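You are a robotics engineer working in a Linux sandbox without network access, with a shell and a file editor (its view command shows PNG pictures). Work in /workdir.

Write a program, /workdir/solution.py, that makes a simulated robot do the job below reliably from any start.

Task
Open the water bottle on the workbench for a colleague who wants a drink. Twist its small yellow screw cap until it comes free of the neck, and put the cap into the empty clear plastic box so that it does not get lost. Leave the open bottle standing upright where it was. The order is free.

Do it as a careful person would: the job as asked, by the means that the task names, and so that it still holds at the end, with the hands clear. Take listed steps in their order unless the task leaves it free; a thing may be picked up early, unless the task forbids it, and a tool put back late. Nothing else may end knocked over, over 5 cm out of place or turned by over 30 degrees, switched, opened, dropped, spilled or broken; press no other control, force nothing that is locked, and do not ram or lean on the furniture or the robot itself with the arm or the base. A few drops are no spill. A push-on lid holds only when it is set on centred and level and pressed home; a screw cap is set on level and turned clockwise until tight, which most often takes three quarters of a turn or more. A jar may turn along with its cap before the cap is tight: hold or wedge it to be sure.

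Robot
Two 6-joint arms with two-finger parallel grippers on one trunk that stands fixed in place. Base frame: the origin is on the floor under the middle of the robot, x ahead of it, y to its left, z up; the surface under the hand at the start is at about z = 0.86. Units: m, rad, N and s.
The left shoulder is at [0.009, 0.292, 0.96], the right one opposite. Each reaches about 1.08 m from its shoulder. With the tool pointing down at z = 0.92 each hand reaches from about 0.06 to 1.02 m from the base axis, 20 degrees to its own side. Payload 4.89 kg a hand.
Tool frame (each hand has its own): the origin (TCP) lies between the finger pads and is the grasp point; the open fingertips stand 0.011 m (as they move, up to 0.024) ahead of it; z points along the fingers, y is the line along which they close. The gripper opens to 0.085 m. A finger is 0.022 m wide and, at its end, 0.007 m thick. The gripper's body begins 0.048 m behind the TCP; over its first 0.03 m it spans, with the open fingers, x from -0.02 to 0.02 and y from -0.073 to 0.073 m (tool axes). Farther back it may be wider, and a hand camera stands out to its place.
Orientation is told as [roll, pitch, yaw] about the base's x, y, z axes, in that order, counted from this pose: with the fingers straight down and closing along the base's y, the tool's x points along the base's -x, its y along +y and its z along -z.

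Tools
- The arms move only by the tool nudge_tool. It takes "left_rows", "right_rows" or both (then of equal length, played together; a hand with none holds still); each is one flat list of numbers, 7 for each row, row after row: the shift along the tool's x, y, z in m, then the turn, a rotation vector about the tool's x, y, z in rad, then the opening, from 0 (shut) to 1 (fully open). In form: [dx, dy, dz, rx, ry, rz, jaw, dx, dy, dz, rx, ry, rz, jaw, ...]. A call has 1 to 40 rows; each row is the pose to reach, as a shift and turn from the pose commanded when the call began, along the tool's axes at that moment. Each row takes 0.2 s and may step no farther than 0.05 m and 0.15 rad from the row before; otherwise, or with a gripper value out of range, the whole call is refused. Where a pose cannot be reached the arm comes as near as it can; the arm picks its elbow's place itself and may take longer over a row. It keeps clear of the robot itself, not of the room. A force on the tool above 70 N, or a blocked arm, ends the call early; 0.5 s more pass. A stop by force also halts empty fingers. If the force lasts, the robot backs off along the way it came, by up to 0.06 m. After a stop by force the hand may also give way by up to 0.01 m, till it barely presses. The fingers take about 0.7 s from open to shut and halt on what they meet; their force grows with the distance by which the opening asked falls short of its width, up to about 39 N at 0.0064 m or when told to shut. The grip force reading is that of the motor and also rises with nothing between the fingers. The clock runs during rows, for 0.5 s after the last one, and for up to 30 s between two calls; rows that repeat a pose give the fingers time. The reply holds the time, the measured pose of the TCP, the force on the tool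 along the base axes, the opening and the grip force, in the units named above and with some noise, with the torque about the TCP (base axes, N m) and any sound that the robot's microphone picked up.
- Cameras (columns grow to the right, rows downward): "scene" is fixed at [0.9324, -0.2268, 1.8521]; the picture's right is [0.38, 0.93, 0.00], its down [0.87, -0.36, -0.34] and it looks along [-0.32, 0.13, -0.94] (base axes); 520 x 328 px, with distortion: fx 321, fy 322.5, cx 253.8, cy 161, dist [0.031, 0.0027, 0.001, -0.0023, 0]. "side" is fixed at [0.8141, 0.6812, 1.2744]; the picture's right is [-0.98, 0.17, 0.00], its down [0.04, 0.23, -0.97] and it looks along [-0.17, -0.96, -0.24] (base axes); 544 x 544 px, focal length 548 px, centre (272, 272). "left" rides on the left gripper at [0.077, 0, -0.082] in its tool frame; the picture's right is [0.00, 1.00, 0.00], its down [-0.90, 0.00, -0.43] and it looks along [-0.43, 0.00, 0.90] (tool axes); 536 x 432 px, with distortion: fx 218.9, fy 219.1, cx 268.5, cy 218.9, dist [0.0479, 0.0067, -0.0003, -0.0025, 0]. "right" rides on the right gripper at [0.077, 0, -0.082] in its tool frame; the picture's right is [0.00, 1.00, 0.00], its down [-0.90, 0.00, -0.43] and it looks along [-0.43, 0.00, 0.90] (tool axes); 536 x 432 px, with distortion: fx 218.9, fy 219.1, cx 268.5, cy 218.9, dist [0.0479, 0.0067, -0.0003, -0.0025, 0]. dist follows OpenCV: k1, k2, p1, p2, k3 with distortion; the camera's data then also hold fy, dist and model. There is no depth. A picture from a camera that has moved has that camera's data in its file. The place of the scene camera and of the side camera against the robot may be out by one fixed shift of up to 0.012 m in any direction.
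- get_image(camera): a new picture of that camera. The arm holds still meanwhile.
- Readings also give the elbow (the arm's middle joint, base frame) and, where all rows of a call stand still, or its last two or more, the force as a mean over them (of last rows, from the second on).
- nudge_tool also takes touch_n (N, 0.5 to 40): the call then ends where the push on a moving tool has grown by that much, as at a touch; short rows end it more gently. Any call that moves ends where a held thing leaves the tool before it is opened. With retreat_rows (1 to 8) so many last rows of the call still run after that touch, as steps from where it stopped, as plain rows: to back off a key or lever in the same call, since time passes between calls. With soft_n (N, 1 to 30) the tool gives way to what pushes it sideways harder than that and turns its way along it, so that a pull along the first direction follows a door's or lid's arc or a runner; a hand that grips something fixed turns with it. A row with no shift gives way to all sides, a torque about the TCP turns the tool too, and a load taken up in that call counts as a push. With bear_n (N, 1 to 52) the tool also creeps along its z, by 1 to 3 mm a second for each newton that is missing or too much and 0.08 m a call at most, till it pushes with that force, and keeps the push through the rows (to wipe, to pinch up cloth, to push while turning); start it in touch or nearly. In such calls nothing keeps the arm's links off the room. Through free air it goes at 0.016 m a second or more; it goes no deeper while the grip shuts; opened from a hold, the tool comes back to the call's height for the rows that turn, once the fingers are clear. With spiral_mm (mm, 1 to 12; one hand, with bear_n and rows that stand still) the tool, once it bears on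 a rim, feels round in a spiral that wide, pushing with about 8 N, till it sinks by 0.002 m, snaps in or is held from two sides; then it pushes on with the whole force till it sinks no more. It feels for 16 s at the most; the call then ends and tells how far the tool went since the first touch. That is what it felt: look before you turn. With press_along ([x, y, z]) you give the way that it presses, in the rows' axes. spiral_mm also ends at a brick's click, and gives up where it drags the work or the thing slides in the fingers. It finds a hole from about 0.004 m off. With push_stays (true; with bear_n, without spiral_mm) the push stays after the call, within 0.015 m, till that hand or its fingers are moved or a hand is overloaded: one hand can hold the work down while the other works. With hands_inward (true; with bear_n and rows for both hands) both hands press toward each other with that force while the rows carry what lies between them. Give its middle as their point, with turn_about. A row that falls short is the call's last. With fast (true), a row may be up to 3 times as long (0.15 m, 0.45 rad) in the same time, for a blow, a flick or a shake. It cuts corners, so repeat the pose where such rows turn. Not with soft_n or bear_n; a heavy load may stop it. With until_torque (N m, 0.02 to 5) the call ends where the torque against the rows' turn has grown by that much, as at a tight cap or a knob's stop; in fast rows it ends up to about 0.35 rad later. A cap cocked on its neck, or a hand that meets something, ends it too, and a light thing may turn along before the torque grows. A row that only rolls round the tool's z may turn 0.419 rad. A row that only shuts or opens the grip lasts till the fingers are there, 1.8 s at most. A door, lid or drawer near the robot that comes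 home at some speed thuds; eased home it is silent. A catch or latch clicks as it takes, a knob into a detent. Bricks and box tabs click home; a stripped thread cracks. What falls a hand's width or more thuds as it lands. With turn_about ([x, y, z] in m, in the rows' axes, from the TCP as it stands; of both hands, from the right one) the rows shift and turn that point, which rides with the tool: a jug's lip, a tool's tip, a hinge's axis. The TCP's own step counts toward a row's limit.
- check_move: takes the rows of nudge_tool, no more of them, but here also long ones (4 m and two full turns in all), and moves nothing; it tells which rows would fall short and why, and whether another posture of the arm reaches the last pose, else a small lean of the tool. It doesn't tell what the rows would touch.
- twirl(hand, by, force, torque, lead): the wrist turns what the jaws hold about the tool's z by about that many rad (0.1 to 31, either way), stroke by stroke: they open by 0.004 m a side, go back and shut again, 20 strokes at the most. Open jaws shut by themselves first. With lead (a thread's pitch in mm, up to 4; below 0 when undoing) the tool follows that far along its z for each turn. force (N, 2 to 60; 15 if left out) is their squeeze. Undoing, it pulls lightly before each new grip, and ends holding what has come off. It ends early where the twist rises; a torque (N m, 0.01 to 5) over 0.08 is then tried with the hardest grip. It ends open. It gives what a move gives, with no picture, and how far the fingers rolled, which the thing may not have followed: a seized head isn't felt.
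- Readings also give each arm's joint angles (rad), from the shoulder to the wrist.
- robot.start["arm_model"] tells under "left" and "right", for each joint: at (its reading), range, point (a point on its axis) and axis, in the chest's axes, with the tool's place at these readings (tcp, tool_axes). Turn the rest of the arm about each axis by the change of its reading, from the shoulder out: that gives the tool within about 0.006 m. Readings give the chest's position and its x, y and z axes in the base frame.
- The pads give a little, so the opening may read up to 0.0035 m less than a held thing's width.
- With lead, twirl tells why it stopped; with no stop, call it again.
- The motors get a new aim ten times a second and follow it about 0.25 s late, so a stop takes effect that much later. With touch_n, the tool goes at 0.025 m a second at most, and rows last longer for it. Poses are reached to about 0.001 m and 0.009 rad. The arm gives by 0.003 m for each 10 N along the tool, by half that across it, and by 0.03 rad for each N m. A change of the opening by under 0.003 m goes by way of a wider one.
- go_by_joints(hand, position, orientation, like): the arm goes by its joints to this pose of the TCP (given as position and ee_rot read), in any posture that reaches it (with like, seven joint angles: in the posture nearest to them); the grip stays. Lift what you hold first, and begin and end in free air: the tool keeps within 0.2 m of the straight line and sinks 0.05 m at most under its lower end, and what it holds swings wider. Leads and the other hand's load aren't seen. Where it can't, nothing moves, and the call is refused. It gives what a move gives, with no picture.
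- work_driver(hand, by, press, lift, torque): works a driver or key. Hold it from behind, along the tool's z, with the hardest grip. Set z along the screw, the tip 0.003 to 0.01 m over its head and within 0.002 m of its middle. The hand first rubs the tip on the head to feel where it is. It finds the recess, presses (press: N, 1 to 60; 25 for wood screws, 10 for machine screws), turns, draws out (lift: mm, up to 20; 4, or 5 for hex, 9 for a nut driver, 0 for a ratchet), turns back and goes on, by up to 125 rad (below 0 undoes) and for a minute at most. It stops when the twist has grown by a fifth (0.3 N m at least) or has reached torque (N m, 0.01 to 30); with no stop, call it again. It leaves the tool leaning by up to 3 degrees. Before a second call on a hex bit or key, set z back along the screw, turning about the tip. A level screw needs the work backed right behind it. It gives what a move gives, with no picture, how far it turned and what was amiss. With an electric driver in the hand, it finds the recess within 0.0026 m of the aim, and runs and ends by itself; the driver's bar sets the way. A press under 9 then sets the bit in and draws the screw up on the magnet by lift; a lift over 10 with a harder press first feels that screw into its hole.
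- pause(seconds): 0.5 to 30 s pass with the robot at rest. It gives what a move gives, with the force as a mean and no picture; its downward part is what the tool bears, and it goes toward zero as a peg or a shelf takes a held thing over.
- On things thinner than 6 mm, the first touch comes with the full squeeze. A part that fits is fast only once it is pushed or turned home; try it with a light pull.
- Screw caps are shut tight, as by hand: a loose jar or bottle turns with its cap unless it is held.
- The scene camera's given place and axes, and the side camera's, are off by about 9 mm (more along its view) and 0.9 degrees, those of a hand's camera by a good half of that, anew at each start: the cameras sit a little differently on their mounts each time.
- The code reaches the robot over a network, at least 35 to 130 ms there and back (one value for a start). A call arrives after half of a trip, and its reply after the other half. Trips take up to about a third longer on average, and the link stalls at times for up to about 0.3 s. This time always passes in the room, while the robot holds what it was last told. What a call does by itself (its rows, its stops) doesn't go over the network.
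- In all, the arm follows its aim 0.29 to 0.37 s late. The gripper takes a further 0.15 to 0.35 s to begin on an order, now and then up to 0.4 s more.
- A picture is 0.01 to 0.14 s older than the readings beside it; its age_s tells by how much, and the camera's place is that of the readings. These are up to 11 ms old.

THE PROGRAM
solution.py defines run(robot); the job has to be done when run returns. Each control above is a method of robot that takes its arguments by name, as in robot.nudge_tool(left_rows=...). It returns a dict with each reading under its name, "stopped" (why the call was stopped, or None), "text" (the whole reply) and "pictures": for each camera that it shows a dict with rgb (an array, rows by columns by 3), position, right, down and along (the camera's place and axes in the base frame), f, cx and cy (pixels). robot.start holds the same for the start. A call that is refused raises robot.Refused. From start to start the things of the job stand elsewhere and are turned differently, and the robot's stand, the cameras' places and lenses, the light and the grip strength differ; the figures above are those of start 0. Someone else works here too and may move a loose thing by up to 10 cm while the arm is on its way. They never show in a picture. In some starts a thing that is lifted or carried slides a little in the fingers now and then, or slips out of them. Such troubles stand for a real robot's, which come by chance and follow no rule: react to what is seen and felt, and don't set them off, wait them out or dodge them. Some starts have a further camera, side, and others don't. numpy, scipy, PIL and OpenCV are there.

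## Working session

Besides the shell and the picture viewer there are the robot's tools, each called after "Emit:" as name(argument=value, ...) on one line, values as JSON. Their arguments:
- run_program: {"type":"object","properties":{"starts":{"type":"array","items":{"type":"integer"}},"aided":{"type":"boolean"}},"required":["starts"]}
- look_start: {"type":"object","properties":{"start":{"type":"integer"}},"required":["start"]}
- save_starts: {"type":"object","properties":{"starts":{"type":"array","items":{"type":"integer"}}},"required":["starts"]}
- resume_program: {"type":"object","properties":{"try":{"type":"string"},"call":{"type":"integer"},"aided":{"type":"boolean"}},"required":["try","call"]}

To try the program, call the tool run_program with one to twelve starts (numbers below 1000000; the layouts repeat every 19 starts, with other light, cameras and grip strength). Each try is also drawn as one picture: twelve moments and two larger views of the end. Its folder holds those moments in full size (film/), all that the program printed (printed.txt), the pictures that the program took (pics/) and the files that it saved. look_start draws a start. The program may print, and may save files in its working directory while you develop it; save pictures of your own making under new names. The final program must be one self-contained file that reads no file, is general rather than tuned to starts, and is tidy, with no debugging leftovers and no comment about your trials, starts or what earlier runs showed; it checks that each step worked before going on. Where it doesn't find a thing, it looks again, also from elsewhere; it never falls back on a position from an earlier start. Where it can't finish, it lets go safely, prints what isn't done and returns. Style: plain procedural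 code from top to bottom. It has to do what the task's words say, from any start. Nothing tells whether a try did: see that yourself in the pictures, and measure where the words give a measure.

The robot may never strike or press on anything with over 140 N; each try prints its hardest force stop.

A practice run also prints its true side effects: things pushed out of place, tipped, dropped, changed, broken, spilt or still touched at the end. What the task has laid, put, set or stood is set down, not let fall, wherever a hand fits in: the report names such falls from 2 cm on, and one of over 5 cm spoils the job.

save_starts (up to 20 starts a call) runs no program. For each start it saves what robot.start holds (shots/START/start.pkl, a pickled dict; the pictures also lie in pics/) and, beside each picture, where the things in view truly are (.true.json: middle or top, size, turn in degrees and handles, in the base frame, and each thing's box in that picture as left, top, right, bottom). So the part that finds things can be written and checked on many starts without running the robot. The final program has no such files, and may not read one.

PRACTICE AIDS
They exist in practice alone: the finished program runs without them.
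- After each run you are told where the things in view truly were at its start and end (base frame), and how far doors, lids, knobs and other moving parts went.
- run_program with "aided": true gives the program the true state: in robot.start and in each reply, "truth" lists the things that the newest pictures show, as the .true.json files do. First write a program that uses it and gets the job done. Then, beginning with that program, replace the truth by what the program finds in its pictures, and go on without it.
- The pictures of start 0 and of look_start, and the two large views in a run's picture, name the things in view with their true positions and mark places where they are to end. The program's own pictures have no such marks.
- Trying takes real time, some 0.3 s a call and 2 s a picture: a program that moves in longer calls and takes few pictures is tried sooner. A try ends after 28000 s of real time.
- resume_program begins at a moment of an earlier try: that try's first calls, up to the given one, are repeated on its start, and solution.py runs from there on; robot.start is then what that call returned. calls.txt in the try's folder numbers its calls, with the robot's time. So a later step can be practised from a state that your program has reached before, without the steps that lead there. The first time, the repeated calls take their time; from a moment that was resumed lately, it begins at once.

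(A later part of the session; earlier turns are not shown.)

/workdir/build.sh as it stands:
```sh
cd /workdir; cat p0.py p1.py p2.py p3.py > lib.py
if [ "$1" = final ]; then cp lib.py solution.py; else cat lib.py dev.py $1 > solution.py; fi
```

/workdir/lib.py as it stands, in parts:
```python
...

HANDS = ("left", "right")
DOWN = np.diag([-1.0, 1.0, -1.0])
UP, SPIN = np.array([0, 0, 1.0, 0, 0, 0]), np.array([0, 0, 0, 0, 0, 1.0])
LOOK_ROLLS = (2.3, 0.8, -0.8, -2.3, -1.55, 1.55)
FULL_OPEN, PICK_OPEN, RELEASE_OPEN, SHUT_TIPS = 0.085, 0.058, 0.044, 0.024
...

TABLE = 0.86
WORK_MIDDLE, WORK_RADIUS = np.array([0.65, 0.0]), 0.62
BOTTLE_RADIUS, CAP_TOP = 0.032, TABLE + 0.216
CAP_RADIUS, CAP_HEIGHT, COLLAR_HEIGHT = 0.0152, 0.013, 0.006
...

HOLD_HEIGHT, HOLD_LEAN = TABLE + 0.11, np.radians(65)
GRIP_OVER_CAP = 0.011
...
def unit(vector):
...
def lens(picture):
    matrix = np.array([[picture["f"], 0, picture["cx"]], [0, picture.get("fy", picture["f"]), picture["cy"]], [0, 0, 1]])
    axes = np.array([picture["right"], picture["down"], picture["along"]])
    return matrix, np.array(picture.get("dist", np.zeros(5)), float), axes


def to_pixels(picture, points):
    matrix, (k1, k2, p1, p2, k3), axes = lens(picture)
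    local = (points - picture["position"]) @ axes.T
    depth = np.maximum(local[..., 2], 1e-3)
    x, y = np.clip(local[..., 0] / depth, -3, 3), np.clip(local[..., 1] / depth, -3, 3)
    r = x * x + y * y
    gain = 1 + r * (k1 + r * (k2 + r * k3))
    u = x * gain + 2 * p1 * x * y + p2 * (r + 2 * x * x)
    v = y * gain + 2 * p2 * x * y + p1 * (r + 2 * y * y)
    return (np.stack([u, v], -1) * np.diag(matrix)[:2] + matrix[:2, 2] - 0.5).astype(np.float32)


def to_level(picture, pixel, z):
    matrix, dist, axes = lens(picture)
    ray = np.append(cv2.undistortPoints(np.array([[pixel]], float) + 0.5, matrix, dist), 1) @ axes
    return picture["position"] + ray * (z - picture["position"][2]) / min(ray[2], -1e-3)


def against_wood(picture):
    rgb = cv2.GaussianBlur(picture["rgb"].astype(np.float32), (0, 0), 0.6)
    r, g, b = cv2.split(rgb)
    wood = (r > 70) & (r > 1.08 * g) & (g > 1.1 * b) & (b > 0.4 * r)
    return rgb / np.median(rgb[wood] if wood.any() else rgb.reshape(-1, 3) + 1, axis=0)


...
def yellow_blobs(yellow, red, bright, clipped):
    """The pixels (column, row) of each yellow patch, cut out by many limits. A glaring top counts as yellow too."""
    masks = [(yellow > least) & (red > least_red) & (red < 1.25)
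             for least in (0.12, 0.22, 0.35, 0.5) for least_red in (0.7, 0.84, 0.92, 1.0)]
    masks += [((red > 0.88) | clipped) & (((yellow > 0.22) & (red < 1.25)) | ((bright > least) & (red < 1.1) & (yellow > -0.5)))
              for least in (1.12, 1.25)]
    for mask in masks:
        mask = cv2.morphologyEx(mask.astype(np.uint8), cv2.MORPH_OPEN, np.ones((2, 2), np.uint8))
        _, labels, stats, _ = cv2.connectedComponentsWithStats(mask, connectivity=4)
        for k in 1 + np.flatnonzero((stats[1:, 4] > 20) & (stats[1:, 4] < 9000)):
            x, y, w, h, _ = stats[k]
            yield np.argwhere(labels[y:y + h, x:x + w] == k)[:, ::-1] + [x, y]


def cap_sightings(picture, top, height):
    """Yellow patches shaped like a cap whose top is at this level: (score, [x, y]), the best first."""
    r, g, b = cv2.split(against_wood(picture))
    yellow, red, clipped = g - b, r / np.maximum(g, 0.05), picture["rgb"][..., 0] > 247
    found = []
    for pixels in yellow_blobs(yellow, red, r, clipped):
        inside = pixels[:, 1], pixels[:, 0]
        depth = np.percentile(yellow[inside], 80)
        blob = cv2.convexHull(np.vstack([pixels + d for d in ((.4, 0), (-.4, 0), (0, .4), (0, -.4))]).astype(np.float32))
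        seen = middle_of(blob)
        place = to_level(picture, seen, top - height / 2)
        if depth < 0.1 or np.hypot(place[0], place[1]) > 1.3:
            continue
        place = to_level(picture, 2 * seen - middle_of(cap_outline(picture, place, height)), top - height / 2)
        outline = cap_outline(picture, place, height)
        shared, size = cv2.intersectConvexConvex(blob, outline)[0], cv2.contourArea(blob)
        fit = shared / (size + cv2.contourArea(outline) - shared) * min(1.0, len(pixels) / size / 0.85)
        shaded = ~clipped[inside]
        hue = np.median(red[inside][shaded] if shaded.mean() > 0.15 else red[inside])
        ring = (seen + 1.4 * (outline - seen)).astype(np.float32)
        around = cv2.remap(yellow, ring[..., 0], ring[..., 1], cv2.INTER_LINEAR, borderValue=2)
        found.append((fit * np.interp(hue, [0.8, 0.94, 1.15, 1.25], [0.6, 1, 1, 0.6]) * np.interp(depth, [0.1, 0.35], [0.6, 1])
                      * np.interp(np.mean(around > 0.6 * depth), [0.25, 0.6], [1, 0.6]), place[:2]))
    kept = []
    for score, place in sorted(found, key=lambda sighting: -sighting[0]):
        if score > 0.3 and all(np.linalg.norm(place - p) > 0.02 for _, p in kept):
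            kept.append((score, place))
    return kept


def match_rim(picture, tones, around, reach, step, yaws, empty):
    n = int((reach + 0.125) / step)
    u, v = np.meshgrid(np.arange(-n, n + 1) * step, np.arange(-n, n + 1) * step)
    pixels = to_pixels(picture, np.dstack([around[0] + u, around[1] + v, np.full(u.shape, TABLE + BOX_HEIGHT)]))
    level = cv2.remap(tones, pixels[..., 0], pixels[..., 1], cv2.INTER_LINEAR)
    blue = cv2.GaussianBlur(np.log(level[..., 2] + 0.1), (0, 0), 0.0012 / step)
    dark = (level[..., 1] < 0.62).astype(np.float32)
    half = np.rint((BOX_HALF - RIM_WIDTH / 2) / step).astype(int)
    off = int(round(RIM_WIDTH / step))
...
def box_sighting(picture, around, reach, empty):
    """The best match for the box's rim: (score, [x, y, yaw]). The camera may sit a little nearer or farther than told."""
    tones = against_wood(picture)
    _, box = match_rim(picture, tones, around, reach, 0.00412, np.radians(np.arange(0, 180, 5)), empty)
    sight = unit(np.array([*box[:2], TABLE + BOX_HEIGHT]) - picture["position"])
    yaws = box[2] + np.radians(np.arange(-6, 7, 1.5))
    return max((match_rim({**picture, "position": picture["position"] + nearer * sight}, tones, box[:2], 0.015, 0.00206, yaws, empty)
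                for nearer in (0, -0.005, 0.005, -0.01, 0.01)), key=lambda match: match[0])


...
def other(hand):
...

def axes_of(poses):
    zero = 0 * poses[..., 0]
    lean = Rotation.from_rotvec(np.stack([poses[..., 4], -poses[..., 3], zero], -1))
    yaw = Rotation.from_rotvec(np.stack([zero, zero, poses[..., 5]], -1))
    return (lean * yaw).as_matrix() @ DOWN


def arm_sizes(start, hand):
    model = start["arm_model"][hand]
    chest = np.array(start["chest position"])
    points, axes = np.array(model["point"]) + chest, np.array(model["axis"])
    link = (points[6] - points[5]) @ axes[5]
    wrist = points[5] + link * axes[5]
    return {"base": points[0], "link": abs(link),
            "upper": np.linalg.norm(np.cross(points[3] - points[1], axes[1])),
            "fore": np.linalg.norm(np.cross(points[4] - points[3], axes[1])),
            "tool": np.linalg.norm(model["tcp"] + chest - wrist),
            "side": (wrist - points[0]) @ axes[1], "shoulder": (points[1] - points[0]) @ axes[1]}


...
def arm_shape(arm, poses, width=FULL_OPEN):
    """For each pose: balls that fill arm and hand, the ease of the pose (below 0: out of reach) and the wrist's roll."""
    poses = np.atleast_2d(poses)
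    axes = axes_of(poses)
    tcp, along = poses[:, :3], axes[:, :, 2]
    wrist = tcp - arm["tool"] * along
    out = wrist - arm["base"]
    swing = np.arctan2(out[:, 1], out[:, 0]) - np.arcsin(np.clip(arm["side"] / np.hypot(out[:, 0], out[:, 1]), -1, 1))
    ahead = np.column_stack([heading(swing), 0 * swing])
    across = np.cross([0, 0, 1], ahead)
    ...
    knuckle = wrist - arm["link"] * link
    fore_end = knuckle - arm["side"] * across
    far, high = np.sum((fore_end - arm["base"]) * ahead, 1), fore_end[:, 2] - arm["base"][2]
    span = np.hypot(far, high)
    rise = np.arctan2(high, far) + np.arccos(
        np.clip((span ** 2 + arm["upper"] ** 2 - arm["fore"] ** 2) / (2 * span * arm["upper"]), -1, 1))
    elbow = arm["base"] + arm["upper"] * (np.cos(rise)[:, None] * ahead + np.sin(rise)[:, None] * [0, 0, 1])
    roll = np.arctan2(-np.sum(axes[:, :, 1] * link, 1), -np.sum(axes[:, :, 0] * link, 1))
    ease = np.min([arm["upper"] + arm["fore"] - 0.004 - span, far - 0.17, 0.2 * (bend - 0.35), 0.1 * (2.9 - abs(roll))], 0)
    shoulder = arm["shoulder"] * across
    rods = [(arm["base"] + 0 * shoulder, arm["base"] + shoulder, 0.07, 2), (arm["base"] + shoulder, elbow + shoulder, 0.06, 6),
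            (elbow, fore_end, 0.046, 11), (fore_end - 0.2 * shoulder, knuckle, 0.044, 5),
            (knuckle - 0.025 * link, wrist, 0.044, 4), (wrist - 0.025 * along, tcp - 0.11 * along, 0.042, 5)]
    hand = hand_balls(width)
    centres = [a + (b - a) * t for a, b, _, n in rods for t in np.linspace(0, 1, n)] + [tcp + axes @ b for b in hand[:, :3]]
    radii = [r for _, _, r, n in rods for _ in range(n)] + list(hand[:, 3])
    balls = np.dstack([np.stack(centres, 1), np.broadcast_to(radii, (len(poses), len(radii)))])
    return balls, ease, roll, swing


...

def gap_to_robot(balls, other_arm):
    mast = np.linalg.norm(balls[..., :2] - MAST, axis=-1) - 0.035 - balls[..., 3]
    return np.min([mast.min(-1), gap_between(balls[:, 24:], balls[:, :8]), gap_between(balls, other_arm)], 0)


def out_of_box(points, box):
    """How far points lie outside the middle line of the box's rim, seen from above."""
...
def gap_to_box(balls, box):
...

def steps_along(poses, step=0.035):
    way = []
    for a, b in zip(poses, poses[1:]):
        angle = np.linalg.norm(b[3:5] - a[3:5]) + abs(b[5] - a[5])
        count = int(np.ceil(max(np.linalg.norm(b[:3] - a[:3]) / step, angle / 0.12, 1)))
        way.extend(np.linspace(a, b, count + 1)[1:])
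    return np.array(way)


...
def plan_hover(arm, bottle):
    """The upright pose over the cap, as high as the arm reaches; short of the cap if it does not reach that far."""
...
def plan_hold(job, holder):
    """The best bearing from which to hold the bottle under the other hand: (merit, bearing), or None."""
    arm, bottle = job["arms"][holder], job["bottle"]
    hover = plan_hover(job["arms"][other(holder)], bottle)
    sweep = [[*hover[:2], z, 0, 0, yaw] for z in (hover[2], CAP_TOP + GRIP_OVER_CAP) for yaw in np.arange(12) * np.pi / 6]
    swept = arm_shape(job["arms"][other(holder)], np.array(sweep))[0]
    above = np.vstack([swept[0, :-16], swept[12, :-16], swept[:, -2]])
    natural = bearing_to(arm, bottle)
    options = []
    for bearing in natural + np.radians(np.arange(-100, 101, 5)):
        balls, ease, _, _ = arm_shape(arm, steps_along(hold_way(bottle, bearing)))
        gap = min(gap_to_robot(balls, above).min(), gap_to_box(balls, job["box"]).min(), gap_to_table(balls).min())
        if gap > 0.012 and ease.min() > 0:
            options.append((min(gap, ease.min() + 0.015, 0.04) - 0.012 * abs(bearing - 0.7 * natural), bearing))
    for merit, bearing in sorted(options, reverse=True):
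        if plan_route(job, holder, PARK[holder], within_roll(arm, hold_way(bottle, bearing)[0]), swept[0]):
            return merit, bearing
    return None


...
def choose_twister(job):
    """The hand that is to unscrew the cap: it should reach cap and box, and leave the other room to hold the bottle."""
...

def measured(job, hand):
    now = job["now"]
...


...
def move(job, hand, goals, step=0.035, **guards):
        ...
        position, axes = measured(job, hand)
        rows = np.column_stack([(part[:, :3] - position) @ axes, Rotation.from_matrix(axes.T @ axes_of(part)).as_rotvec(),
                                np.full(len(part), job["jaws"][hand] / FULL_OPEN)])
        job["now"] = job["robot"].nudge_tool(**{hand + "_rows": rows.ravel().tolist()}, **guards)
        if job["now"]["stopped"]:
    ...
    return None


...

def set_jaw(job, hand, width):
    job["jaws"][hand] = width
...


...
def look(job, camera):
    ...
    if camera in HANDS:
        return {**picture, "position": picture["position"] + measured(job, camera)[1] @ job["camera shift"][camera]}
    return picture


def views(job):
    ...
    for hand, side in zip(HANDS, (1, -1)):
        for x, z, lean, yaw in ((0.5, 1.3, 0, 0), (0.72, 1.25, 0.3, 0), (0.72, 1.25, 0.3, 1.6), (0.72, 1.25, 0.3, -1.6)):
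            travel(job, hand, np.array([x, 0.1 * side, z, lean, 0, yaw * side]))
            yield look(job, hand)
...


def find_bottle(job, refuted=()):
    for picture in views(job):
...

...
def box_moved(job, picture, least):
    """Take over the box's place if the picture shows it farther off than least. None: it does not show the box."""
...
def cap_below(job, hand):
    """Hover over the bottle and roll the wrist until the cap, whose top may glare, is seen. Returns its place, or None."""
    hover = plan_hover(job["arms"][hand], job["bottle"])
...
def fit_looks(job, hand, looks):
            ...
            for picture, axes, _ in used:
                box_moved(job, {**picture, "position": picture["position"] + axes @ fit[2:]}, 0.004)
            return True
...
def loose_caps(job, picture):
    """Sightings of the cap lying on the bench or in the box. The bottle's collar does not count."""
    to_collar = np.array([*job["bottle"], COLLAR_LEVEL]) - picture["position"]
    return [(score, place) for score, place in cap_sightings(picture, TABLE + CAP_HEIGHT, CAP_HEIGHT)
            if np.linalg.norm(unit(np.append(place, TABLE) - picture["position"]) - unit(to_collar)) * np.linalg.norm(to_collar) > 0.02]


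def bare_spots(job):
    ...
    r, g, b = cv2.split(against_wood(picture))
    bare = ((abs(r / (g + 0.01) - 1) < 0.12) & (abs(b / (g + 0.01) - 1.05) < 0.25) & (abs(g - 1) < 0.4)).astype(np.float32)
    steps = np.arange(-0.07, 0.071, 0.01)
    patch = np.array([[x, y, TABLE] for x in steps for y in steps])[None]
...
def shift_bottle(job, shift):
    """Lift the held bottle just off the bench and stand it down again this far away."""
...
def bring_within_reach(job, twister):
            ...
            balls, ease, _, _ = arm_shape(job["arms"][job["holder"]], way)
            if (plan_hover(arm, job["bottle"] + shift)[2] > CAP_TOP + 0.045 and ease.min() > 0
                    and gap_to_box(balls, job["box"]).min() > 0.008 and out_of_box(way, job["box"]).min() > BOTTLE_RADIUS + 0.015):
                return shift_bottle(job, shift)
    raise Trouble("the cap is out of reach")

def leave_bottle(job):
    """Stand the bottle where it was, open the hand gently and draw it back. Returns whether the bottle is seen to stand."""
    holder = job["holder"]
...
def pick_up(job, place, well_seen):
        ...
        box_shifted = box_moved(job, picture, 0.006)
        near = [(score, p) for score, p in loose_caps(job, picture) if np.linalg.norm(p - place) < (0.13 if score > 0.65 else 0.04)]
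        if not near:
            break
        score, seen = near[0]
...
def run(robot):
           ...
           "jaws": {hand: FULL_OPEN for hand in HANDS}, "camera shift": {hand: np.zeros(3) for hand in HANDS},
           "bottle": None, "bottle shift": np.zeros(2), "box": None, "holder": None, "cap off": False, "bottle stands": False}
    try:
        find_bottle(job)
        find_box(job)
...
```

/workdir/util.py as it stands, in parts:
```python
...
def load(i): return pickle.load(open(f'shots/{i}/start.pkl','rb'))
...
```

```bash
cd /workdir && cp lib.py lib_before_tidy.py && python3 - <<'EOF'
def edit(path, pairs):
    s=open(path).read()
    for a,b in pairs:
        assert s.count(a)==1,(path,a,s.count(a))
        s=s.replace(a,b)
    open(path,'w').write(s)
def doc(head,text): return (head+"\n", head+'\n    """'+text+'"""\n')

edit('p0.py',[
('''DOWN = np.diag''','''
# The robot
DOWN = np.diag'''),
('''HANDS = ("left", "right")

# The robot
''','''# The robot
HANDS = ("left", "right")
'''),
('''TABLE = 0.86
''','''# The bench and the sizes of the things
TABLE = 0.86
'''),
('''HOLD_HEIGHT, HOLD_LEAN''','''# The grips
HOLD_HEIGHT, HOLD_LEAN'''),
])

edit('p1.py',[
('''    matrix = np.array([[picture["f"], 0, picture["cx"]], [0, picture.get("fy", picture["f"]), picture["cy"]], [0, 0, 1]])
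''','''    fx, fy = picture["f"], picture.get("fy", picture["f"])
    matrix = np.array([[fx, 0, picture["cx"]], [0, fy, picture["cy"]], [0, 0, 1]])
'''),
doc('def to_level(picture, pixel, z):','The point at height z that this pixel shows.'),
doc('def against_wood(picture):',"The picture's colours as shares of the bench's, which takes out brightness and colour cast."),
('''    masks += [((red > 0.88) | clipped) & (((yellow > 0.22) & (red < 1.25)) | ((bright > least) & (red < 1.1) & (yellow > -0.5)))
              for least in (1.12, 1.25)]
''','''    plain, pale = (yellow > 0.22) & (red < 1.25), (yellow > -0.5) & (red < 1.1)
    masks += [((red > 0.88) | clipped) & (plain | (pale & (bright > least))) for least in (1.12, 1.25)]
'''),
('''        blob = cv2.convexHull(np.vstack([pixels + d for d in ((.4, 0), (-.4, 0), (0, .4), (0, -.4))]).astype(np.float32))
''','''        edges = np.vstack([pixels + d for d in ((0.4, 0), (-0.4, 0), (0, 0.4), (0, -0.4))])
        blob = cv2.convexHull(edges.astype(np.float32))
'''),
('''        found.append((fit * np.interp(hue, [0.8, 0.94, 1.15, 1.25], [0.6, 1, 1, 0.6]) * np.interp(depth, [0.1, 0.35], [0.6, 1])
                      * np.interp(np.mean(around > 0.6 * depth), [0.25, 0.6], [1, 0.6]), place[:2]))
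''','''        colour = np.interp(hue, [0.8, 0.94, 1.15, 1.25], [0.6, 1, 1, 0.6]) * np.interp(depth, [0.1, 0.35], [0.6, 1])
        alone = np.interp(np.mean(around > 0.6 * depth), [0.25, 0.6], [1, 0.6])
        found.append((fit * colour * alone, place[:2]))
'''),
doc('def match_rim(picture, tones, around, reach, step, yaws, empty):',"Search a view from above, at the rim's height, for four pale ridges in the box's shape: (score, [x, y, yaw])."),
('''    """The best match for the box's rim: (score, [x, y, yaw]). The camera may sit a little nearer or farther than told."""''',
 '''    """The best match for the box's rim: (score, [x, y, yaw]). The camera may sit nearer or farther than told."""'''),
('''    return max((match_rim({**picture, "position": picture["position"] + nearer * sight}, tones, box[:2], 0.015, 0.00206, yaws, empty)
                for nearer in (0, -0.005, 0.005, -0.01, 0.01)), key=lambda match: match[0])
''','''    matches = [match_rim(shifted(picture, nearer * sight), tones, box[:2], 0.015, 0.00206, yaws, empty)
               for nearer in (0, -0.005, 0.005, -0.01, 0.01)]
    return max(matches, key=lambda match: match[0])
'''),
('''def to_pixels(picture, points):
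''','''def shifted(picture, shift):
    """The same picture with its camera's place corrected."""
    return {**picture, "position": picture["position"] + shift}


def to_pixels(picture, points):
'''),
])

edit('p2.py',[
doc('def axes_of(poses):',"The tool's x, y and z axes, as columns, for a pose or for many."),
doc('def arm_sizes(start, hand):',"The lengths and offsets of an arm's links, from the robot's own model."),
('''    """For each pose: balls that fill arm and hand, the ease of the pose (below 0: out of reach) and the wrist's roll."""''',
 '''    """For each pose: balls that fill arm and hand, the pose's ease (below 0: out of reach), the wrist's roll and the
    shoulder's swing."""'''),
('''    ease = np.min([arm["upper"] + arm["fore"] - 0.004 - span, far - 0.17, 0.2 * (bend - 0.35), 0.1 * (2.9 - abs(roll))], 0)
''','''    spare_reach = arm["upper"] + arm["fore"] - 0.004 - span
    ease = np.min([spare_reach, far - 0.17, 0.2 * (bend - 0.35), 0.1 * (2.9 - abs(roll))], 0)
'''),
('''    shoulder = arm["shoulder"] * across
    rods = [(arm["base"] + 0 * shoulder, arm["base"] + shoulder, 0.07, 2), (arm["base"] + shoulder, elbow + shoulder, 0.06, 6),
''','''    base, shoulder = np.broadcast_to(arm["base"], tcp.shape), arm["shoulder"] * across
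    rods = [(base, base + shoulder, 0.07, 2), (base + shoulder, elbow + shoulder, 0.06, 6),
'''),
('''    centres = [a + (b - a) * t for a, b, _, n in rods for t in np.linspace(0, 1, n)] + [tcp + axes @ b for b in hand[:, :3]]
''','''    centres = [a + (b - a) * t for a, b, _, n in rods for t in np.linspace(0, 1, n)]
    centres += [tcp + axes @ ball for ball in hand[:, :3]]
'''),
doc('def gap_to_robot(balls, other_arm):',"The least room between an arm and the trunk, its own upper arm or the other arm."),
doc('def steps_along(poses, step=0.035):',"The straight way through these poses, cut into steps that fit one row each."),
('''    sweep = [[*hover[:2], z, 0, 0, yaw] for z in (hover[2], CAP_TOP + GRIP_OVER_CAP) for yaw in np.arange(12) * np.pi / 6]
''','''    yaws = np.arange(12) * np.pi / 6
    sweep = [[*hover[:2], z, 0, 0, yaw] for z in (hover[2], CAP_TOP + GRIP_OVER_CAP) for yaw in yaws]
'''),
])

edit('p3.py',[
doc('def measured(job, hand):',"The tool's position and axes by the latest readings."),
('''        rows = np.column_stack([(part[:, :3] - position) @ axes, Rotation.from_matrix(axes.T @ axes_of(part)).as_rotvec(),
                                np.full(len(part), job["jaws"][hand] / FULL_OPEN)])
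''','''        shifts, turns = (part[:, :3] - position) @ axes, Rotation.from_matrix(axes.T @ axes_of(part)).as_rotvec()
        rows = np.column_stack([shifts, turns, np.full(len(part), job["jaws"][hand] / FULL_OPEN)])
'''),
doc('def set_jaw(job, hand, width):',"Open or shut the fingers. Returns the opening at which they came to rest."),
('''        return {**picture, "position": picture["position"] + measured(job, camera)[1] @ job["camera shift"][camera]}
''','''        return shifted(picture, measured(job, camera)[1] @ job["camera shift"][camera])
'''),
('''box_moved(job, {**picture, "position": picture["position"] + axes @ fit[2:]}, 0.004)''','''box_moved(job, shifted(picture, axes @ fit[2:]), 0.004)'''),
('''        for x, z, lean, yaw in ((0.5, 1.3, 0, 0), (0.72, 1.25, 0.3, 0), (0.72, 1.25, 0.3, 1.6), (0.72, 1.25, 0.3, -1.6)):
''','''        for x, z, lean, yaw in [(0.5, 1.3, 0, 0)] + [(0.72, 1.25, 0.3, turn) for turn in (0, 1.6, -1.6)]:
'''),
doc('def find_bottle(job, refuted=()):',"Find the bottle by its cap. Places at which a close look has shown no cap are passed over."),
('''    """Hover over the bottle and roll the wrist until the cap, whose top may glare, is seen. Returns its place, or None."""''',
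 '''    """Hover over the bottle and roll the wrist until the cap, which may glare, is seen. Returns its place, or None."""'''),
('''    return [(score, place) for score, place in cap_sightings(picture, TABLE + CAP_HEIGHT, CAP_HEIGHT)
            if np.linalg.norm(unit(np.append(place, TABLE) - picture["position"]) - unit(to_collar)) * np.linalg.norm(to_collar) > 0.02]
''','''    least_angle = 0.02 / np.linalg.norm(to_collar)
    return [(score, place) for score, place in cap_sightings(picture, TABLE + CAP_HEIGHT, CAP_HEIGHT)
            if np.linalg.norm(unit(np.append(place, TABLE) - picture["position"]) - unit(to_collar)) > least_angle]
'''),
('''    bare = ((abs(r / (g + 0.01) - 1) < 0.12) & (abs(b / (g + 0.01) - 1.05) < 0.25) & (abs(g - 1) < 0.4)).astype(np.float32)
''','''    bare = np.float32((abs(r / (g + 0.01) - 1) < 0.12) & (abs(b / (g + 0.01) - 1.05) < 0.25) & (abs(g - 1) < 0.4))
'''),
('''            if (plan_hover(arm, job["bottle"] + shift)[2] > CAP_TOP + 0.045 and ease.min() > 0
                    and gap_to_box(balls, job["box"]).min() > 0.008 and out_of_box(way, job["box"]).min() > BOTTLE_RADIUS + 0.015):
                return shift_bottle(job, shift)
''','''            hand_clear = ease.min() > 0 and gap_to_box(balls, job["box"]).min() > 0.008
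            bottle_clear = out_of_box(way, job["box"]).min() > BOTTLE_RADIUS + 0.015
            if hand_clear and bottle_clear and plan_hover(arm, job["bottle"] + shift)[2] > CAP_TOP + 0.045:
                shift_bottle(job, shift)
                return
'''),
('''    """Stand the bottle where it was, open the hand gently and draw it back. Returns whether the bottle is seen to stand."""''',
 '''    """Stand the bottle where it was, open the hand gently and draw it back. Returns whether it is seen to stand."""'''),
('''        near = [(score, p) for score, p in loose_caps(job, picture) if np.linalg.norm(p - place) < (0.13 if score > 0.65 else 0.04)]
''','''        near = [(score, p) for score, p in loose_caps(job, picture)
                if np.linalg.norm(p - place) < (0.13 if score > 0.65 else 0.04)]
'''),
('''           "bottle": None, "bottle shift": np.zeros(2), "box": None, "holder": None, "cap off": False, "bottle stands": False}
''','''           "bottle": None, "bottle shift": np.zeros(2), "box": None,
           "holder": None, "cap off": False, "bottle stands": False}
'''),
])
EOF
sh build.sh final; awk 'length>120 {print FILENAME": "FNR": "length": "$0}' solution.py; python3 -c "import solution"; head -42 solution.py
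cat > teq.py <<'EOF'
import numpy as np, pickle, glob, lib, lib_before_tidy as old
for f in sorted(glob.glob('shots/*/start.pkl'))[:8]:
    st=pickle.load(open(f,'rb'))
    p=st['pictures']['scene']
    res=[]
    for m in (lib,old):
        caps=m.cap_sightings(p,m.CAP_TOP,0.019); box=m.box_sighting(p,m.WORK_MIDDLE,m.WORK_RADIUS,True)
        job={"arms":{h:m.arm_sizes(st,h) for h in m.HANDS},"bottle":caps[0][1],"box":box[1],"now":st}
        tw=m.choose_twister(job)
        res.append(np.hstack([caps[0][0],caps[0][1],len(caps),box[0],box[1],m.HANDS.index(tw),m.plan_hold(job,m.other(tw))]))
    print(f, np.allclose(*res))
EOF
python3 teq.py
```

```text
"""Open the water bottle and lay its cap into the empty clear box.

One hand holds the bottle from the side while the other unscrews the cap from above.
A pose is [x, y, z, lean x, lean y, yaw]: the tool points down, is turned by yaw about
the vertical, and then leans its fingers toward (lean x, lean y) by that vector's length.
"""
from itertools import chain, combinations

import cv2
import numpy as np
from scipy.spatial.transform import Rotation

# The robot
HANDS = ("left", "right")
DOWN = np.diag([-1.0, 1.0, -1.0])
UP, SPIN = np.array([0, 0, 1.0, 0, 0, 0]), np.array([0, 0, 0, 0, 0, 1.0])
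LOOK_ROLLS = (2.3, 0.8, -0.8, -2.3, -1.55, 1.55)
FULL_OPEN, PICK_OPEN, RELEASE_OPEN, SHUT_TIPS = 0.085, 0.058, 0.044, 0.024
HAND_CAMERA = np.array([0.077, 0, -0.082])
MAST = np.array([-0.06, 0.0])
PARK = {"left": np.array([0.38, 0.5, 1.27, 0, 0, 0]), "right": np.array([0.38, -0.5, 1.27, 0, 0, 0])}

# The bench and the sizes of the things
TABLE = 0.86
WORK_MIDDLE, WORK_RADIUS = np.array([0.65, 0.0]), 0.62
BOTTLE_RADIUS, CAP_TOP = 0.032, TABLE + 0.216
CAP_RADIUS, CAP_HEIGHT, COLLAR_HEIGHT = 0.0152, 0.013, 0.006
COLLAR_LEVEL = CAP_TOP - CAP_HEIGHT - COLLAR_HEIGHT / 2
BOX_HALF, BOX_HEIGHT, BOX_FLOOR, RIM_WIDTH = np.array([0.066, 0.087]), 0.066, 0.002, 0.008

# The grips
HOLD_HEIGHT, HOLD_LEAN = TABLE + 0.11, np.radians(65)
GRIP_OVER_CAP = 0.011
CAP_AHEAD = GRIP_OVER_CAP + CAP_HEIGHT / 2


class Trouble(Exception):
    """A step did not work out."""


# ---------------------------------------------------------------- pictures

shots/0/start.pkl True
shots/1/start.pkl True
shots/10/start.pkl True
shots/11/start.pkl True
shots/12/start.pkl True
shots/13/start.pkl True
shots/14/start.pkl True
shots/15/start.pkl True
```

Emit:
run_program(starts=[100,101,102,103,104,105,106,107,108,109,110,111])

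```text
start 100: the program ran to its end; ended at 120 s after 53 calls; force stops 0; side effects: none; picture: runs/017_start100/film.png
truly, at the start (base frame, m): water bottle middle [0.598, -0.128, 0.966], turned 22.0 degrees; lid middle [0.598, -0.128, 1.07], turned 22.0 degrees; plastic box middle [0.935, 0.03, 0.893], turned -81.0 degrees
truly, at the end (base frame, m): water bottle middle [0.599, -0.129, 0.966], turned 22.0 degrees; lid middle [0.962, 0.027, 0.87], turned 3.0 degrees; plastic box middle [0.933, 0.028, 0.893], turned -81.0 degrees
truly, parts that move: spray trigger turns from 0 (shut) to 17 (open) degrees: -0 at the start, -0 to -0 on the way, -0 at the end
Done: the bottle stands open and its cap lies in the box.

start 101: the program ran to its end; ended at 121 s after 56 calls; force stops 0; side effects: none; picture: runs/017_start101/film.png
truly, at the start (base frame, m): water bottle middle [0.516, -0.065, 0.966], turned 104.0 degrees; lid middle [0.516, -0.065, 1.07], turned 104.0 degrees; plastic box middle [0.728, -0.147, 0.893], turned 78.0 degrees
truly, at the end (base frame, m): water bottle middle [0.516, -0.065, 0.966], turned 104.0 degrees; lid middle [0.728, -0.146, 0.87], turned -48.0 degrees; plastic box middle [0.728, -0.147, 0.893], turned 78.0 degrees
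truly, parts that move: spray trigger turns from 0 (shut) to 17 (open) degrees: -0 at the start, -0 to -0 on the way, -0 at the end
Done: the bottle stands open and its cap lies in the box.

start 102: the program ran to its end; ended at 121 s after 53 calls; force stops 0; side effects: none; picture: runs/017_start102/film.png
truly, at the start (base frame, m): water bottle middle [0.594, 0.02, 0.966], turned 121.0 degrees; lid middle [0.594, 0.02, 1.07], turned 121.0 degrees; plastic box middle [0.919, -0.173, 0.893], turned -63.0 degrees
truly, at the end (base frame, m): water bottle middle [0.594, 0.018, 0.966], turned 121.0 degrees; lid middle [0.916, -0.173, 0.87], turned -123.0 degrees; plastic box middle [0.919, -0.173, 0.893], turned -63.0 degrees
truly, parts that move: spray trigger turns from 0 (shut) to 17 (open) degrees: -0 at the start, -0 to -0 on the way, -0 at the end
Done: the bottle stands open and its cap lies in the box.

start 103: the program ran to its end; ended at 123 s after 52 calls; force stops 0; side effects: none; picture: runs/017_start103/film.png
truly, at the start (base frame, m): water bottle middle [0.474, -0.148, 0.966], turned -29.0 degrees; lid middle [0.474, -0.148, 1.07], turned -29.0 degrees; plastic box middle [0.858, -0.13, 0.893], turned 52.0 degrees
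truly, at the end (base frame, m): water bottle middle [0.474, -0.149, 0.966], turned -29.0 degrees; lid middle [0.855, -0.13, 0.87], turned 151.0 degrees; plastic box middle [0.858, -0.13, 0.893], turned 52.0 degrees
truly, parts that move: spray trigger turns from 0 (shut) to 17 (open) degrees: -0 at the start, -0 to -0 on the way, -0 at the end
Done: the bottle stands open and its cap lies in the box.

start 104: the program ran to its end; ended at 117 s after 54 calls; force stops 0; side effects: none; picture: runs/017_start104/film.png
truly, at the start (base frame, m): water bottle middle [0.518, 0.186, 0.966], turned 38.0 degrees; lid middle [0.518, 0.186, 1.07], turned 38.0 degrees; plastic box middle [0.611, -0.056, 0.893], turned -55.0 degrees
truly, at the end (base frame, m): water bottle middle [0.518, 0.189, 0.966], turned 39.0 degrees; lid middle [0.605, -0.052, 0.87], turned -155.0 degrees; plastic box middle [0.611, -0.056, 0.893], turned -55.0 degrees
truly, parts that move: kitchen scale tare button slides from 0 (shut) to 2 (open) mm: -0 at the start, -0 to -0 on the way, -0 at the end; spray trigger turns from 0 (shut) to 17 (open) degrees: -0 at the start, -0 to -0 on the way, -0 at the end
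Done: the bottle stands open and its cap lies in the box.

start 105: the program ran to its end; ended at 154 s after 86 calls; force stops 0; side effects: none; picture: runs/017_start105/film.png
truly, at the start (base frame, m): water bottle middle [0.644, 0.044, 0.966], turned 147.0 degrees; lid middle [0.644, 0.044, 1.07], turned 147.0 degrees; plastic box middle [0.917, -0.151, 0.893], turned 38.0 degrees
truly, at the end (base frame, m): water bottle middle [0.644, 0.043, 0.966], turned 147.0 degrees; lid middle [0.918, -0.151, 0.87], turned -37.0 degrees; plastic box middle [0.917, -0.151, 0.893], turned 38.0 degrees
truly, parts that move: kitchen scale tare button slides from 0 (shut) to 2 (open) mm: -0 at the start, -0 to -0 on the way, -0 at the end
Done: the bottle stands open and its cap lies in the box.

start 106: the program ran to its end; ended at 120 s after 53 calls; force stops 0; side effects: none; picture: runs/017_start106/film.png
truly, at the start (base frame, m): water bottle middle [0.566, -0.123, 0.966], turned -98.0 degrees; lid middle [0.566, -0.123, 1.07], turned -98.0 degrees; plastic box middle [0.805, -0.185, 0.893], turned 53.0 degrees
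truly, at the end (base frame, m): water bottle middle [0.566, -0.124, 0.966], turned -99.0 degrees; lid middle [0.803, -0.187, 0.87], turned 78.0 degrees; plastic box middle [0.805, -0.185, 0.893], turned 53.0 degrees
truly, parts that move: spray trigger turns from 0 (shut) to 17 (open) degrees: -0 at the start, -0 to -0 on the way, -0 at the end
Done: the bottle stands open and its cap lies in the box.

start 107: the program ran to its end; ended at 117 s after 55 calls; force stops 0; side effects: none; picture: runs/017_start107/film.png
truly, at the start (base frame, m): water bottle middle [0.578, -0.072, 0.966], turned -153.0 degrees; lid middle [0.578, -0.072, 1.07], turned -153.0 degrees; plastic box middle [0.68, 0.082, 0.893], turned 76.0 degrees
truly, at the end (base frame, m): water bottle middle [0.578, -0.072, 0.966], turned -153.0 degrees; lid middle [0.685, 0.102, 0.87], turned 75.0 degrees; plastic box middle [0.68, 0.082, 0.893], turned 76.0 degrees
truly, parts that move: spray trigger turns from 0 (shut) to 17 (open) degrees: -0 at the start, -0 to -0 on the way, -0 at the end; kitchen scale tare button slides from 0 (shut) to 2 (open) mm: -0 at the start, -0 to -0 on the way, -0 at the end
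Done: the bottle stands open and its cap lies in the box.

start 108: the program ran to its end; ended at 124 s after 55 calls; force stops 0; side effects: none; picture: runs/017_start108/film.png
truly, at the start (base frame, m): water bottle middle [0.579, -0.16, 0.966], turned -42.0 degrees; lid middle [0.579, -0.16, 1.07], turned -42.0 degrees; plastic box middle [0.746, -0.162, 0.893], turned -86.0 degrees
truly, at the end (base frame, m): water bottle middle [0.579, -0.16, 0.966], turned -42.0 degrees; lid middle [0.744, -0.163, 0.87], turned -166.0 degrees; plastic box middle [0.746, -0.162, 0.893], turned -86.0 degrees
truly, parts that move: spray trigger turns from 0 (shut) to 17 (open) degrees: -0 at the start, -0 to -0 on the way, -0 at the end
Done: the bottle stands open and its cap lies in the box.

start 109: the program ran to its end; ended at 121 s after 54 calls; force stops 0; side effects: none; picture: runs/017_start109/film.png
truly, at the start (base frame, m): water bottle middle [0.54, -0.124, 0.966], turned 98.0 degrees; lid middle [0.54, -0.124, 1.07], turned 98.0 degrees; plastic box middle [0.702, -0.114, 0.893], turned -50.0 degrees
truly, at the end (base frame, m): water bottle middle [0.54, -0.124, 0.966], turned 98.0 degrees; lid middle [0.699, -0.113, 0.87], turned -119.0 degrees; plastic box middle [0.702, -0.114, 0.893], turned -51.0 degrees
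truly, parts that move: spray trigger turns from 0 (shut) to 17 (open) degrees: -0 at the start, -0 to -0 on the way, -0 at the end
Done: the bottle stands open and its cap lies in the box.

start 110: the program ran to its end; ended at 142 s after 65 calls; force stops 0; side effects: none; picture: runs/017_start110/film.png
truly, at the start (base frame, m): water bottle middle [0.547, -0.081, 0.966], turned 19.0 degrees; lid middle [0.547, -0.081, 1.07], turned 19.0 degrees; plastic box middle [0.887, -0.04, 0.893], turned -124.0 degrees
truly, at the end (base frame, m): water bottle middle [0.547, -0.081, 0.966], turned 19.0 degrees; lid middle [0.878, -0.055, 0.87], turned -46.0 degrees; plastic box middle [0.886, -0.04, 0.893], turned -124.0 degrees
truly, parts that move: spray trigger turns from 0 (shut) to 17 (open) degrees: -0 at the start, -0 to -0 on the way, -0 at the end
Done: the bottle stands open and its cap lies in the box.

start 111: the program ran to its end; ended at 120 s after 55 calls; force stops 0; side effects: none; picture: runs/017_start111/film.png
truly, at the start (base frame, m): water bottle middle [0.509, -0.164, 0.966], turned -74.0 degrees; lid middle [0.509, -0.164, 1.07], turned -74.0 degrees; plastic box middle [0.509, 0.243, 0.893], turned 45.0 degrees
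truly, at the end (base frame, m): water bottle middle [0.509, -0.165, 0.966], turned -75.0 degrees; lid middle [0.505, 0.243, 0.87], turned 131.0 degrees; plastic box middle [0.509, 0.243, 0.893], turned 45.0 degrees
truly, parts that move: spray trigger turns from 0 (shut) to 17 (open) degrees: -0 at the start, -0 to -0 on the way, -0 at the end; kitchen scale tare button slides from 0 (shut) to 2 (open) mm: -0 at the start, -0 to -0 on the way, -0 at the end
Done: the bottle stands open and its cap lies in the box.
```

Emit:
run_program(starts=[112,113,114,115,116,117,118,4711,52001,123456,650007,800018])

```text
start 112: the program ran to its end; ended at 170 s after 77 calls; force stops 0; side effects: none; picture: runs/018_start112/film.png
truly, at the start (base frame, m): water bottle middle [0.736, -0.122, 0.966], turned -114.0 degrees; lid middle [0.736, -0.122, 1.07], turned -114.0 degrees; plastic box middle [0.969, -0.004, 0.893], turned -92.0 degrees
truly, at the end (base frame, m): water bottle middle [0.736, -0.124, 0.966], turned -114.0 degrees; lid middle [0.974, -0.008, 0.87], turned 114.0 degrees; plastic box middle [0.969, -0.004, 0.893], turned -92.0 degrees
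truly, parts that move: spray trigger turns from 0 (shut) to 17 (open) degrees: -0 at the start, -0 to -0 on the way, -0 at the end; kitchen scale tare button slides from 0 (shut) to 2 (open) mm: -0 at the start, -0 to -0 on the way, -0 at the end
Done: the bottle stands open and its cap lies in the box.

start 113: the program ran to its end; ended at 139 s after 59 calls; force stops 0; side effects: none; picture: runs/018_start113/film.png
truly, at the start (base frame, m): water bottle middle [0.508, 0.195, 0.966], turned -4.0 degrees; lid middle [0.508, 0.195, 1.07], turned -4.0 degrees; plastic box middle [0.987, 0.091, 0.893], turned -176.0 degrees
truly, at the end (base frame, m): water bottle middle [0.509, 0.196, 0.966], turned -4.0 degrees; lid middle [0.991, 0.092, 0.87], turned 18.0 degrees; plastic box middle [0.987, 0.091, 0.893], turned -176.0 degrees
truly, parts that move: kitchen scale tare button slides from 0 (shut) to 2 (open) mm: -0 at the start, -0 to -0 on the way, -0 at the end; spray trigger turns from 0 (shut) to 17 (open) degrees: -0 at the start, -0 to -0 on the way, -0 at the end
Done: the bottle stands open and its cap lies in the box.

start 114: the program ran to its end; ended at 163 s after 71 calls; force stops 0; side effects: none; picture: runs/018_start114/film.png
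truly, at the start (base frame, m): water bottle middle [0.841, -0.179, 0.966], turned -13.0 degrees; lid middle [0.841, -0.179, 1.07], turned -14.0 degrees; plastic box middle [0.913, -0.017, 0.893], turned -30.0 degrees
truly, at the end (base frame, m): water bottle middle [0.841, -0.18, 0.966], turned -14.0 degrees; lid middle [0.915, -0.019, 0.87], turned -39.0 degrees; plastic box middle [0.913, -0.017, 0.893], turned -30.0 degrees
truly, parts that move: spray trigger turns from 0 (shut) to 17 (open) degrees: -0 at the start, -0 to -0 on the way, -0 at the end
Done: the bottle stands open and its cap lies in the box.

start 115: the program ran to its end; ended at 133 s after 58 calls; force stops 0; side effects: none; picture: runs/018_start115/film.png
truly, at the start (base frame, m): water bottle middle [0.687, -0.011, 0.966], turned 158.0 degrees; lid middle [0.687, -0.011, 1.07], turned 158.0 degrees; plastic box middle [0.922, 0.058, 0.893], turned 87.0 degrees
truly, at the end (base frame, m): water bottle middle [0.687, -0.01, 0.966], turned 160.0 degrees; lid middle [0.941, 0.058, 0.87], turned 114.0 degrees; plastic box middle [0.922, 0.058, 0.893], turned 87.0 degrees
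truly, parts that move: spray trigger turns from 0 (shut) to 17 (open) degrees: -0 at the start, -0 to -0 on the way, -0 at the end
Done: the bottle stands open and its cap lies in the box.

start 116: the program ran to its end; ended at 115 s after 52 calls; force stops 0; side effects: none; picture: runs/018_start116/film.png
truly, at the start (base frame, m): water bottle middle [0.545, -0.199, 0.966], turned -113.0 degrees; lid middle [0.545, -0.199, 1.07], turned -113.0 degrees; plastic box middle [0.534, 0.053, 0.893], turned 6.0 degrees
truly, at the end (base frame, m): water bottle middle [0.545, -0.199, 0.966], turned -112.0 degrees; lid middle [0.53, 0.053, 0.87], turned 87.0 degrees; plastic box middle [0.534, 0.053, 0.893], turned 6.0 degrees
truly, parts that move: kitchen scale tare button slides from 0 (shut) to 2 (open) mm: -0 at the start, -0 to -0 on the way, -0 at the end
Done: the bottle stands open and its cap lies in the box.

start 117: the program ran to its end; ended at 143 s after 65 calls; force stops 0; side effects: none; picture: runs/018_start117/film.png
truly, at the start (base frame, m): water bottle middle [0.297, 0.002, 0.966], turned -91.0 degrees; lid middle [0.297, 0.002, 1.07], turned -91.0 degrees; plastic box middle [0.913, 0.097, 0.893], turned -53.0 degrees; notepad middle [0.6, 0.48, 0.864], turned -87.0 degrees
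truly, at the end (base frame, m): water bottle middle [0.297, 0.002, 0.966], turned -92.0 degrees; lid middle [0.9, 0.113, 0.87], turned 80.0 degrees; plastic box middle [0.913, 0.097, 0.893], turned -53.0 degrees
truly, parts that move: kitchen scale tare button slides from 0 (shut) to 2 (open) mm: -0 at the start, -0 to -0 on the way, -0 at the end; spray trigger turns from 0 (shut) to 17 (open) degrees: -0 at the start, -0 to -0 on the way, -0 at the end
Done: the bottle stands open and its cap lies in the box.

start 118: the program ran to its end; ended at 127 s after 58 calls; force stops 0; side effects: none; picture: runs/018_start118/film.png
truly, at the start (base frame, m): water bottle middle [0.515, -0.083, 0.966], turned 60.0 degrees; lid middle [0.515, -0.083, 1.07], turned 60.0 degrees; plastic box middle [0.866, -0.088, 0.893], turned -111.0 degrees
truly, at the end (base frame, m): water bottle middle [0.515, -0.084, 0.966], turned 60.0 degrees; lid middle [0.866, -0.091, 0.87], turned -116.0 degrees; plastic box middle [0.866, -0.088, 0.893], turned -111.0 degrees
truly, parts that move: spray trigger turns from 0 (shut) to 17 (open) degrees: -0 at the start, -0 to -0 on the way, -0 at the end
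Done: the bottle stands open and its cap lies in the box.

start 4711: the program ran to its end; ended at 182 s after 80 calls; force stops 0; side effects: none; picture: runs/018_start4711/film.png
truly, at the start (base frame, m): water bottle middle [0.508, 0.195, 0.966], turned -4.0 degrees; lid middle [0.508, 0.195, 1.07], turned -4.0 degrees; plastic box middle [0.987, 0.091, 0.893], turned -176.0 degrees
truly, at the end (base frame, m): water bottle middle [0.509, 0.194, 0.966], turned -5.0 degrees; lid middle [0.989, 0.092, 0.87], turned 166.0 degrees; plastic box middle [0.987, 0.091, 0.893], turned -176.0 degrees
truly, parts that move: kitchen scale tare button slides from 0 (shut) to 2 (open) mm: -0 at the start, -0 to -0 on the way, -0 at the end; spray trigger turns from 0 (shut) to 17 (open) degrees: -0 at the start, -0 to -0 on the way, -0 at the end
Done: the bottle stands open and its cap lies in the box.

start 52001: the program ran to its end; ended at 172 s after 70 calls; force stops 0; side effects: none; picture: runs/018_start52001/film.png
truly, at the start (base frame, m): water bottle middle [0.736, -0.122, 0.966], turned -114.0 degrees; lid middle [0.736, -0.122, 1.07], turned -114.0 degrees; plastic box middle [0.969, -0.004, 0.893], turned -91.0 degrees
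truly, at the end (base frame, m): water bottle middle [0.736, -0.122, 0.966], turned -114.0 degrees; lid middle [0.972, 0.003, 0.87], turned 163.0 degrees; plastic box middle [0.965, 0.001, 0.893], turned -91.0 degrees
truly, parts that move: spray trigger turns from 0 (shut) to 17 (open) degrees: -0 at the start, -0 to -0 on the way, -0 at the end
Done: the bottle stands open and its cap lies in the box.

start 123456: the program ran to its end; ended at 114 s after 51 calls; force stops 0; side effects: none; picture: runs/018_start123456/film.png
truly, at the start (base frame, m): water bottle middle [0.579, -0.16, 0.966], turned -42.0 degrees; lid middle [0.579, -0.16, 1.07], turned -42.0 degrees; plastic box middle [0.746, -0.162, 0.893], turned -86.0 degrees
truly, at the end (base frame, m): water bottle middle [0.58, -0.16, 0.966], turned -42.0 degrees; lid middle [0.743, -0.16, 0.87], turned -166.0 degrees; plastic box middle [0.746, -0.162, 0.893], turned -86.0 degrees
truly, parts that move: spray trigger turns from 0 (shut) to 17 (open) degrees: -0 at the start, -0 to -0 on the way, -0 at the end
Done: the bottle stands open and its cap lies in the box.

start 650007: the program ran to its end; ended at 165 s after 72 calls; force stops 0; side effects: none; picture: runs/018_start650007/film.png
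truly, at the start (base frame, m): water bottle middle [0.736, -0.122, 0.966], turned -114.0 degrees; lid middle [0.736, -0.122, 1.07], turned -114.0 degrees; plastic box middle [0.969, -0.004, 0.893], turned -91.0 degrees
truly, at the end (base frame, m): water bottle middle [0.736, -0.123, 0.966], turned -114.0 degrees; lid middle [0.971, -0.026, 0.87], turned -61.0 degrees; plastic box middle [0.969, -0.004, 0.893], turned -92.0 degrees
truly, parts that move: spray trigger turns from 0 (shut) to 17 (open) degrees: -0 at the start, -0 to -0 on the way, -0 at the end; kitchen scale tare button slides from 0 (shut) to 2 (open) mm: -0 at the start, -0 to -0 on the way, -0 at the end
Done: the bottle stands open and its cap lies in the box.

start 800018: the program ran to its end; ended at 120 s after 54 calls; force stops 0; side effects: none; picture: runs/018_start800018/film.png
truly, at the start (base frame, m): water bottle middle [0.515, -0.083, 0.966], turned 60.0 degrees; lid middle [0.515, -0.083, 1.07], turned 60.0 degrees; plastic box middle [0.866, -0.088, 0.893], turned -111.0 degrees
truly, at the end (base frame, m): water bottle middle [0.515, -0.084, 0.966], turned 60.0 degrees; lid middle [0.865, -0.09, 0.87], turned -106.0 degrees; plastic box middle [0.866, -0.088, 0.893], turned -111.0 degrees
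truly, parts that move: spray trigger turns from 0 (shut) to 17 (open) degrees: -0 at the start, -0 to -0 on the way, -0 at the end
Done: the bottle stands open and its cap lies in the box.
```

```bash
cd /workdir && cp solution.py final_v1.py && ls runs/018_start52001 runs/018_start52001/film && tail -32 runs/018_start52001/calls.txt | tr '\n' ';'; echo; tail -48 runs/017_start105/calls.txt | tr '\n' ';'; sh build.sh
```

```text
runs/018_start52001:
calls.txt
film
film.png
pics
printed.txt
solution.py

runs/018_start52001/film:
00_0s.png
01_0s.png
02_23s.png
03_29s.png
04_49s.png
05_79s.png
06_96s.png
07_98s.png
08_125s.png
09_140s.png
10_161s.png
11_172s.png
39 90.1 s nudge_tool;40 94.6 s nudge_tool;41 95.8 s nudge_tool;42 96.1 s get_image;43 97.6 s get_image;44 103.1 s nudge_tool;45 108.3 s nudge_tool;46 113.6 s nudge_tool;47 115.1 s nudge_tool;48 117.5 s nudge_tool;49 117.7 s get_image;50 124.6 s nudge_tool;51 125.8 s nudge_tool;52 127.3 s nudge_tool;53 132.0 s nudge_tool;54 132.1 s get_image;55 133.4 s nudge_tool;56 138.8 s nudge_tool;57 139.9 s nudge_tool;58 142.0 s nudge_tool;59 144.3 s nudge_tool;60 144.5 s get_image;61 152.2 s nudge_tool;62 152.3 s get_image;63 157.7 s nudge_tool;64 159.0 s nudge_tool;65 161.3 s nudge_tool;66 161.4 s get_image;67 162.9 s nudge_tool;68 164.6 s nudge_tool;69 170.6 s nudge_tool;70 171.7 s nudge_tool;
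39 91.3 s nudge_tool;40 91.4 s get_image;41 93.9 s nudge_tool;42 95.1 s nudge_tool;43 99.5 s nudge_tool;44 100.7 s nudge_tool;45 100.8 s get_image;46 107.7 s nudge_tool;47 108.9 s nudge_tool;48 109.0 s get_image;49 110.7 s nudge_tool;50 110.8 s get_image;51 112.5 s nudge_tool;52 112.6 s get_image;53 114.2 s nudge_tool;54 114.3 s get_image;55 116.0 s nudge_tool;56 116.1 s get_image;57 116.3 s get_image;58 118.5 s nudge_tool;59 118.6 s get_image;60 120.3 s nudge_tool;61 120.4 s get_image;62 122.1 s nudge_tool;63 122.2 s get_image;64 123.9 s nudge_tool;65 124.0 s get_image;66 125.7 s nudge_tool;67 125.8 s get_image;68 125.9 s get_image;69 128.4 s nudge_tool;70 128.5 s get_image;71 130.2 s nudge_tool;72 130.3 s get_image;73 132.0 s nudge_tool;74 132.1 s get_image;75 133.8 s nudge_tool;76 133.8 s get_image;77 135.6 s nudge_tool;78 135.7 s get_image;79 140.8 s nudge_tool;80 142.2 s nudge_tool;81 144.6 s nudge_tool;82 144.7 s get_image;83 146.3 s nudge_tool;84 147.7 s nudge_tool;85 152.7 s nudge_tool;86 153.9 s nudge_tool;
```

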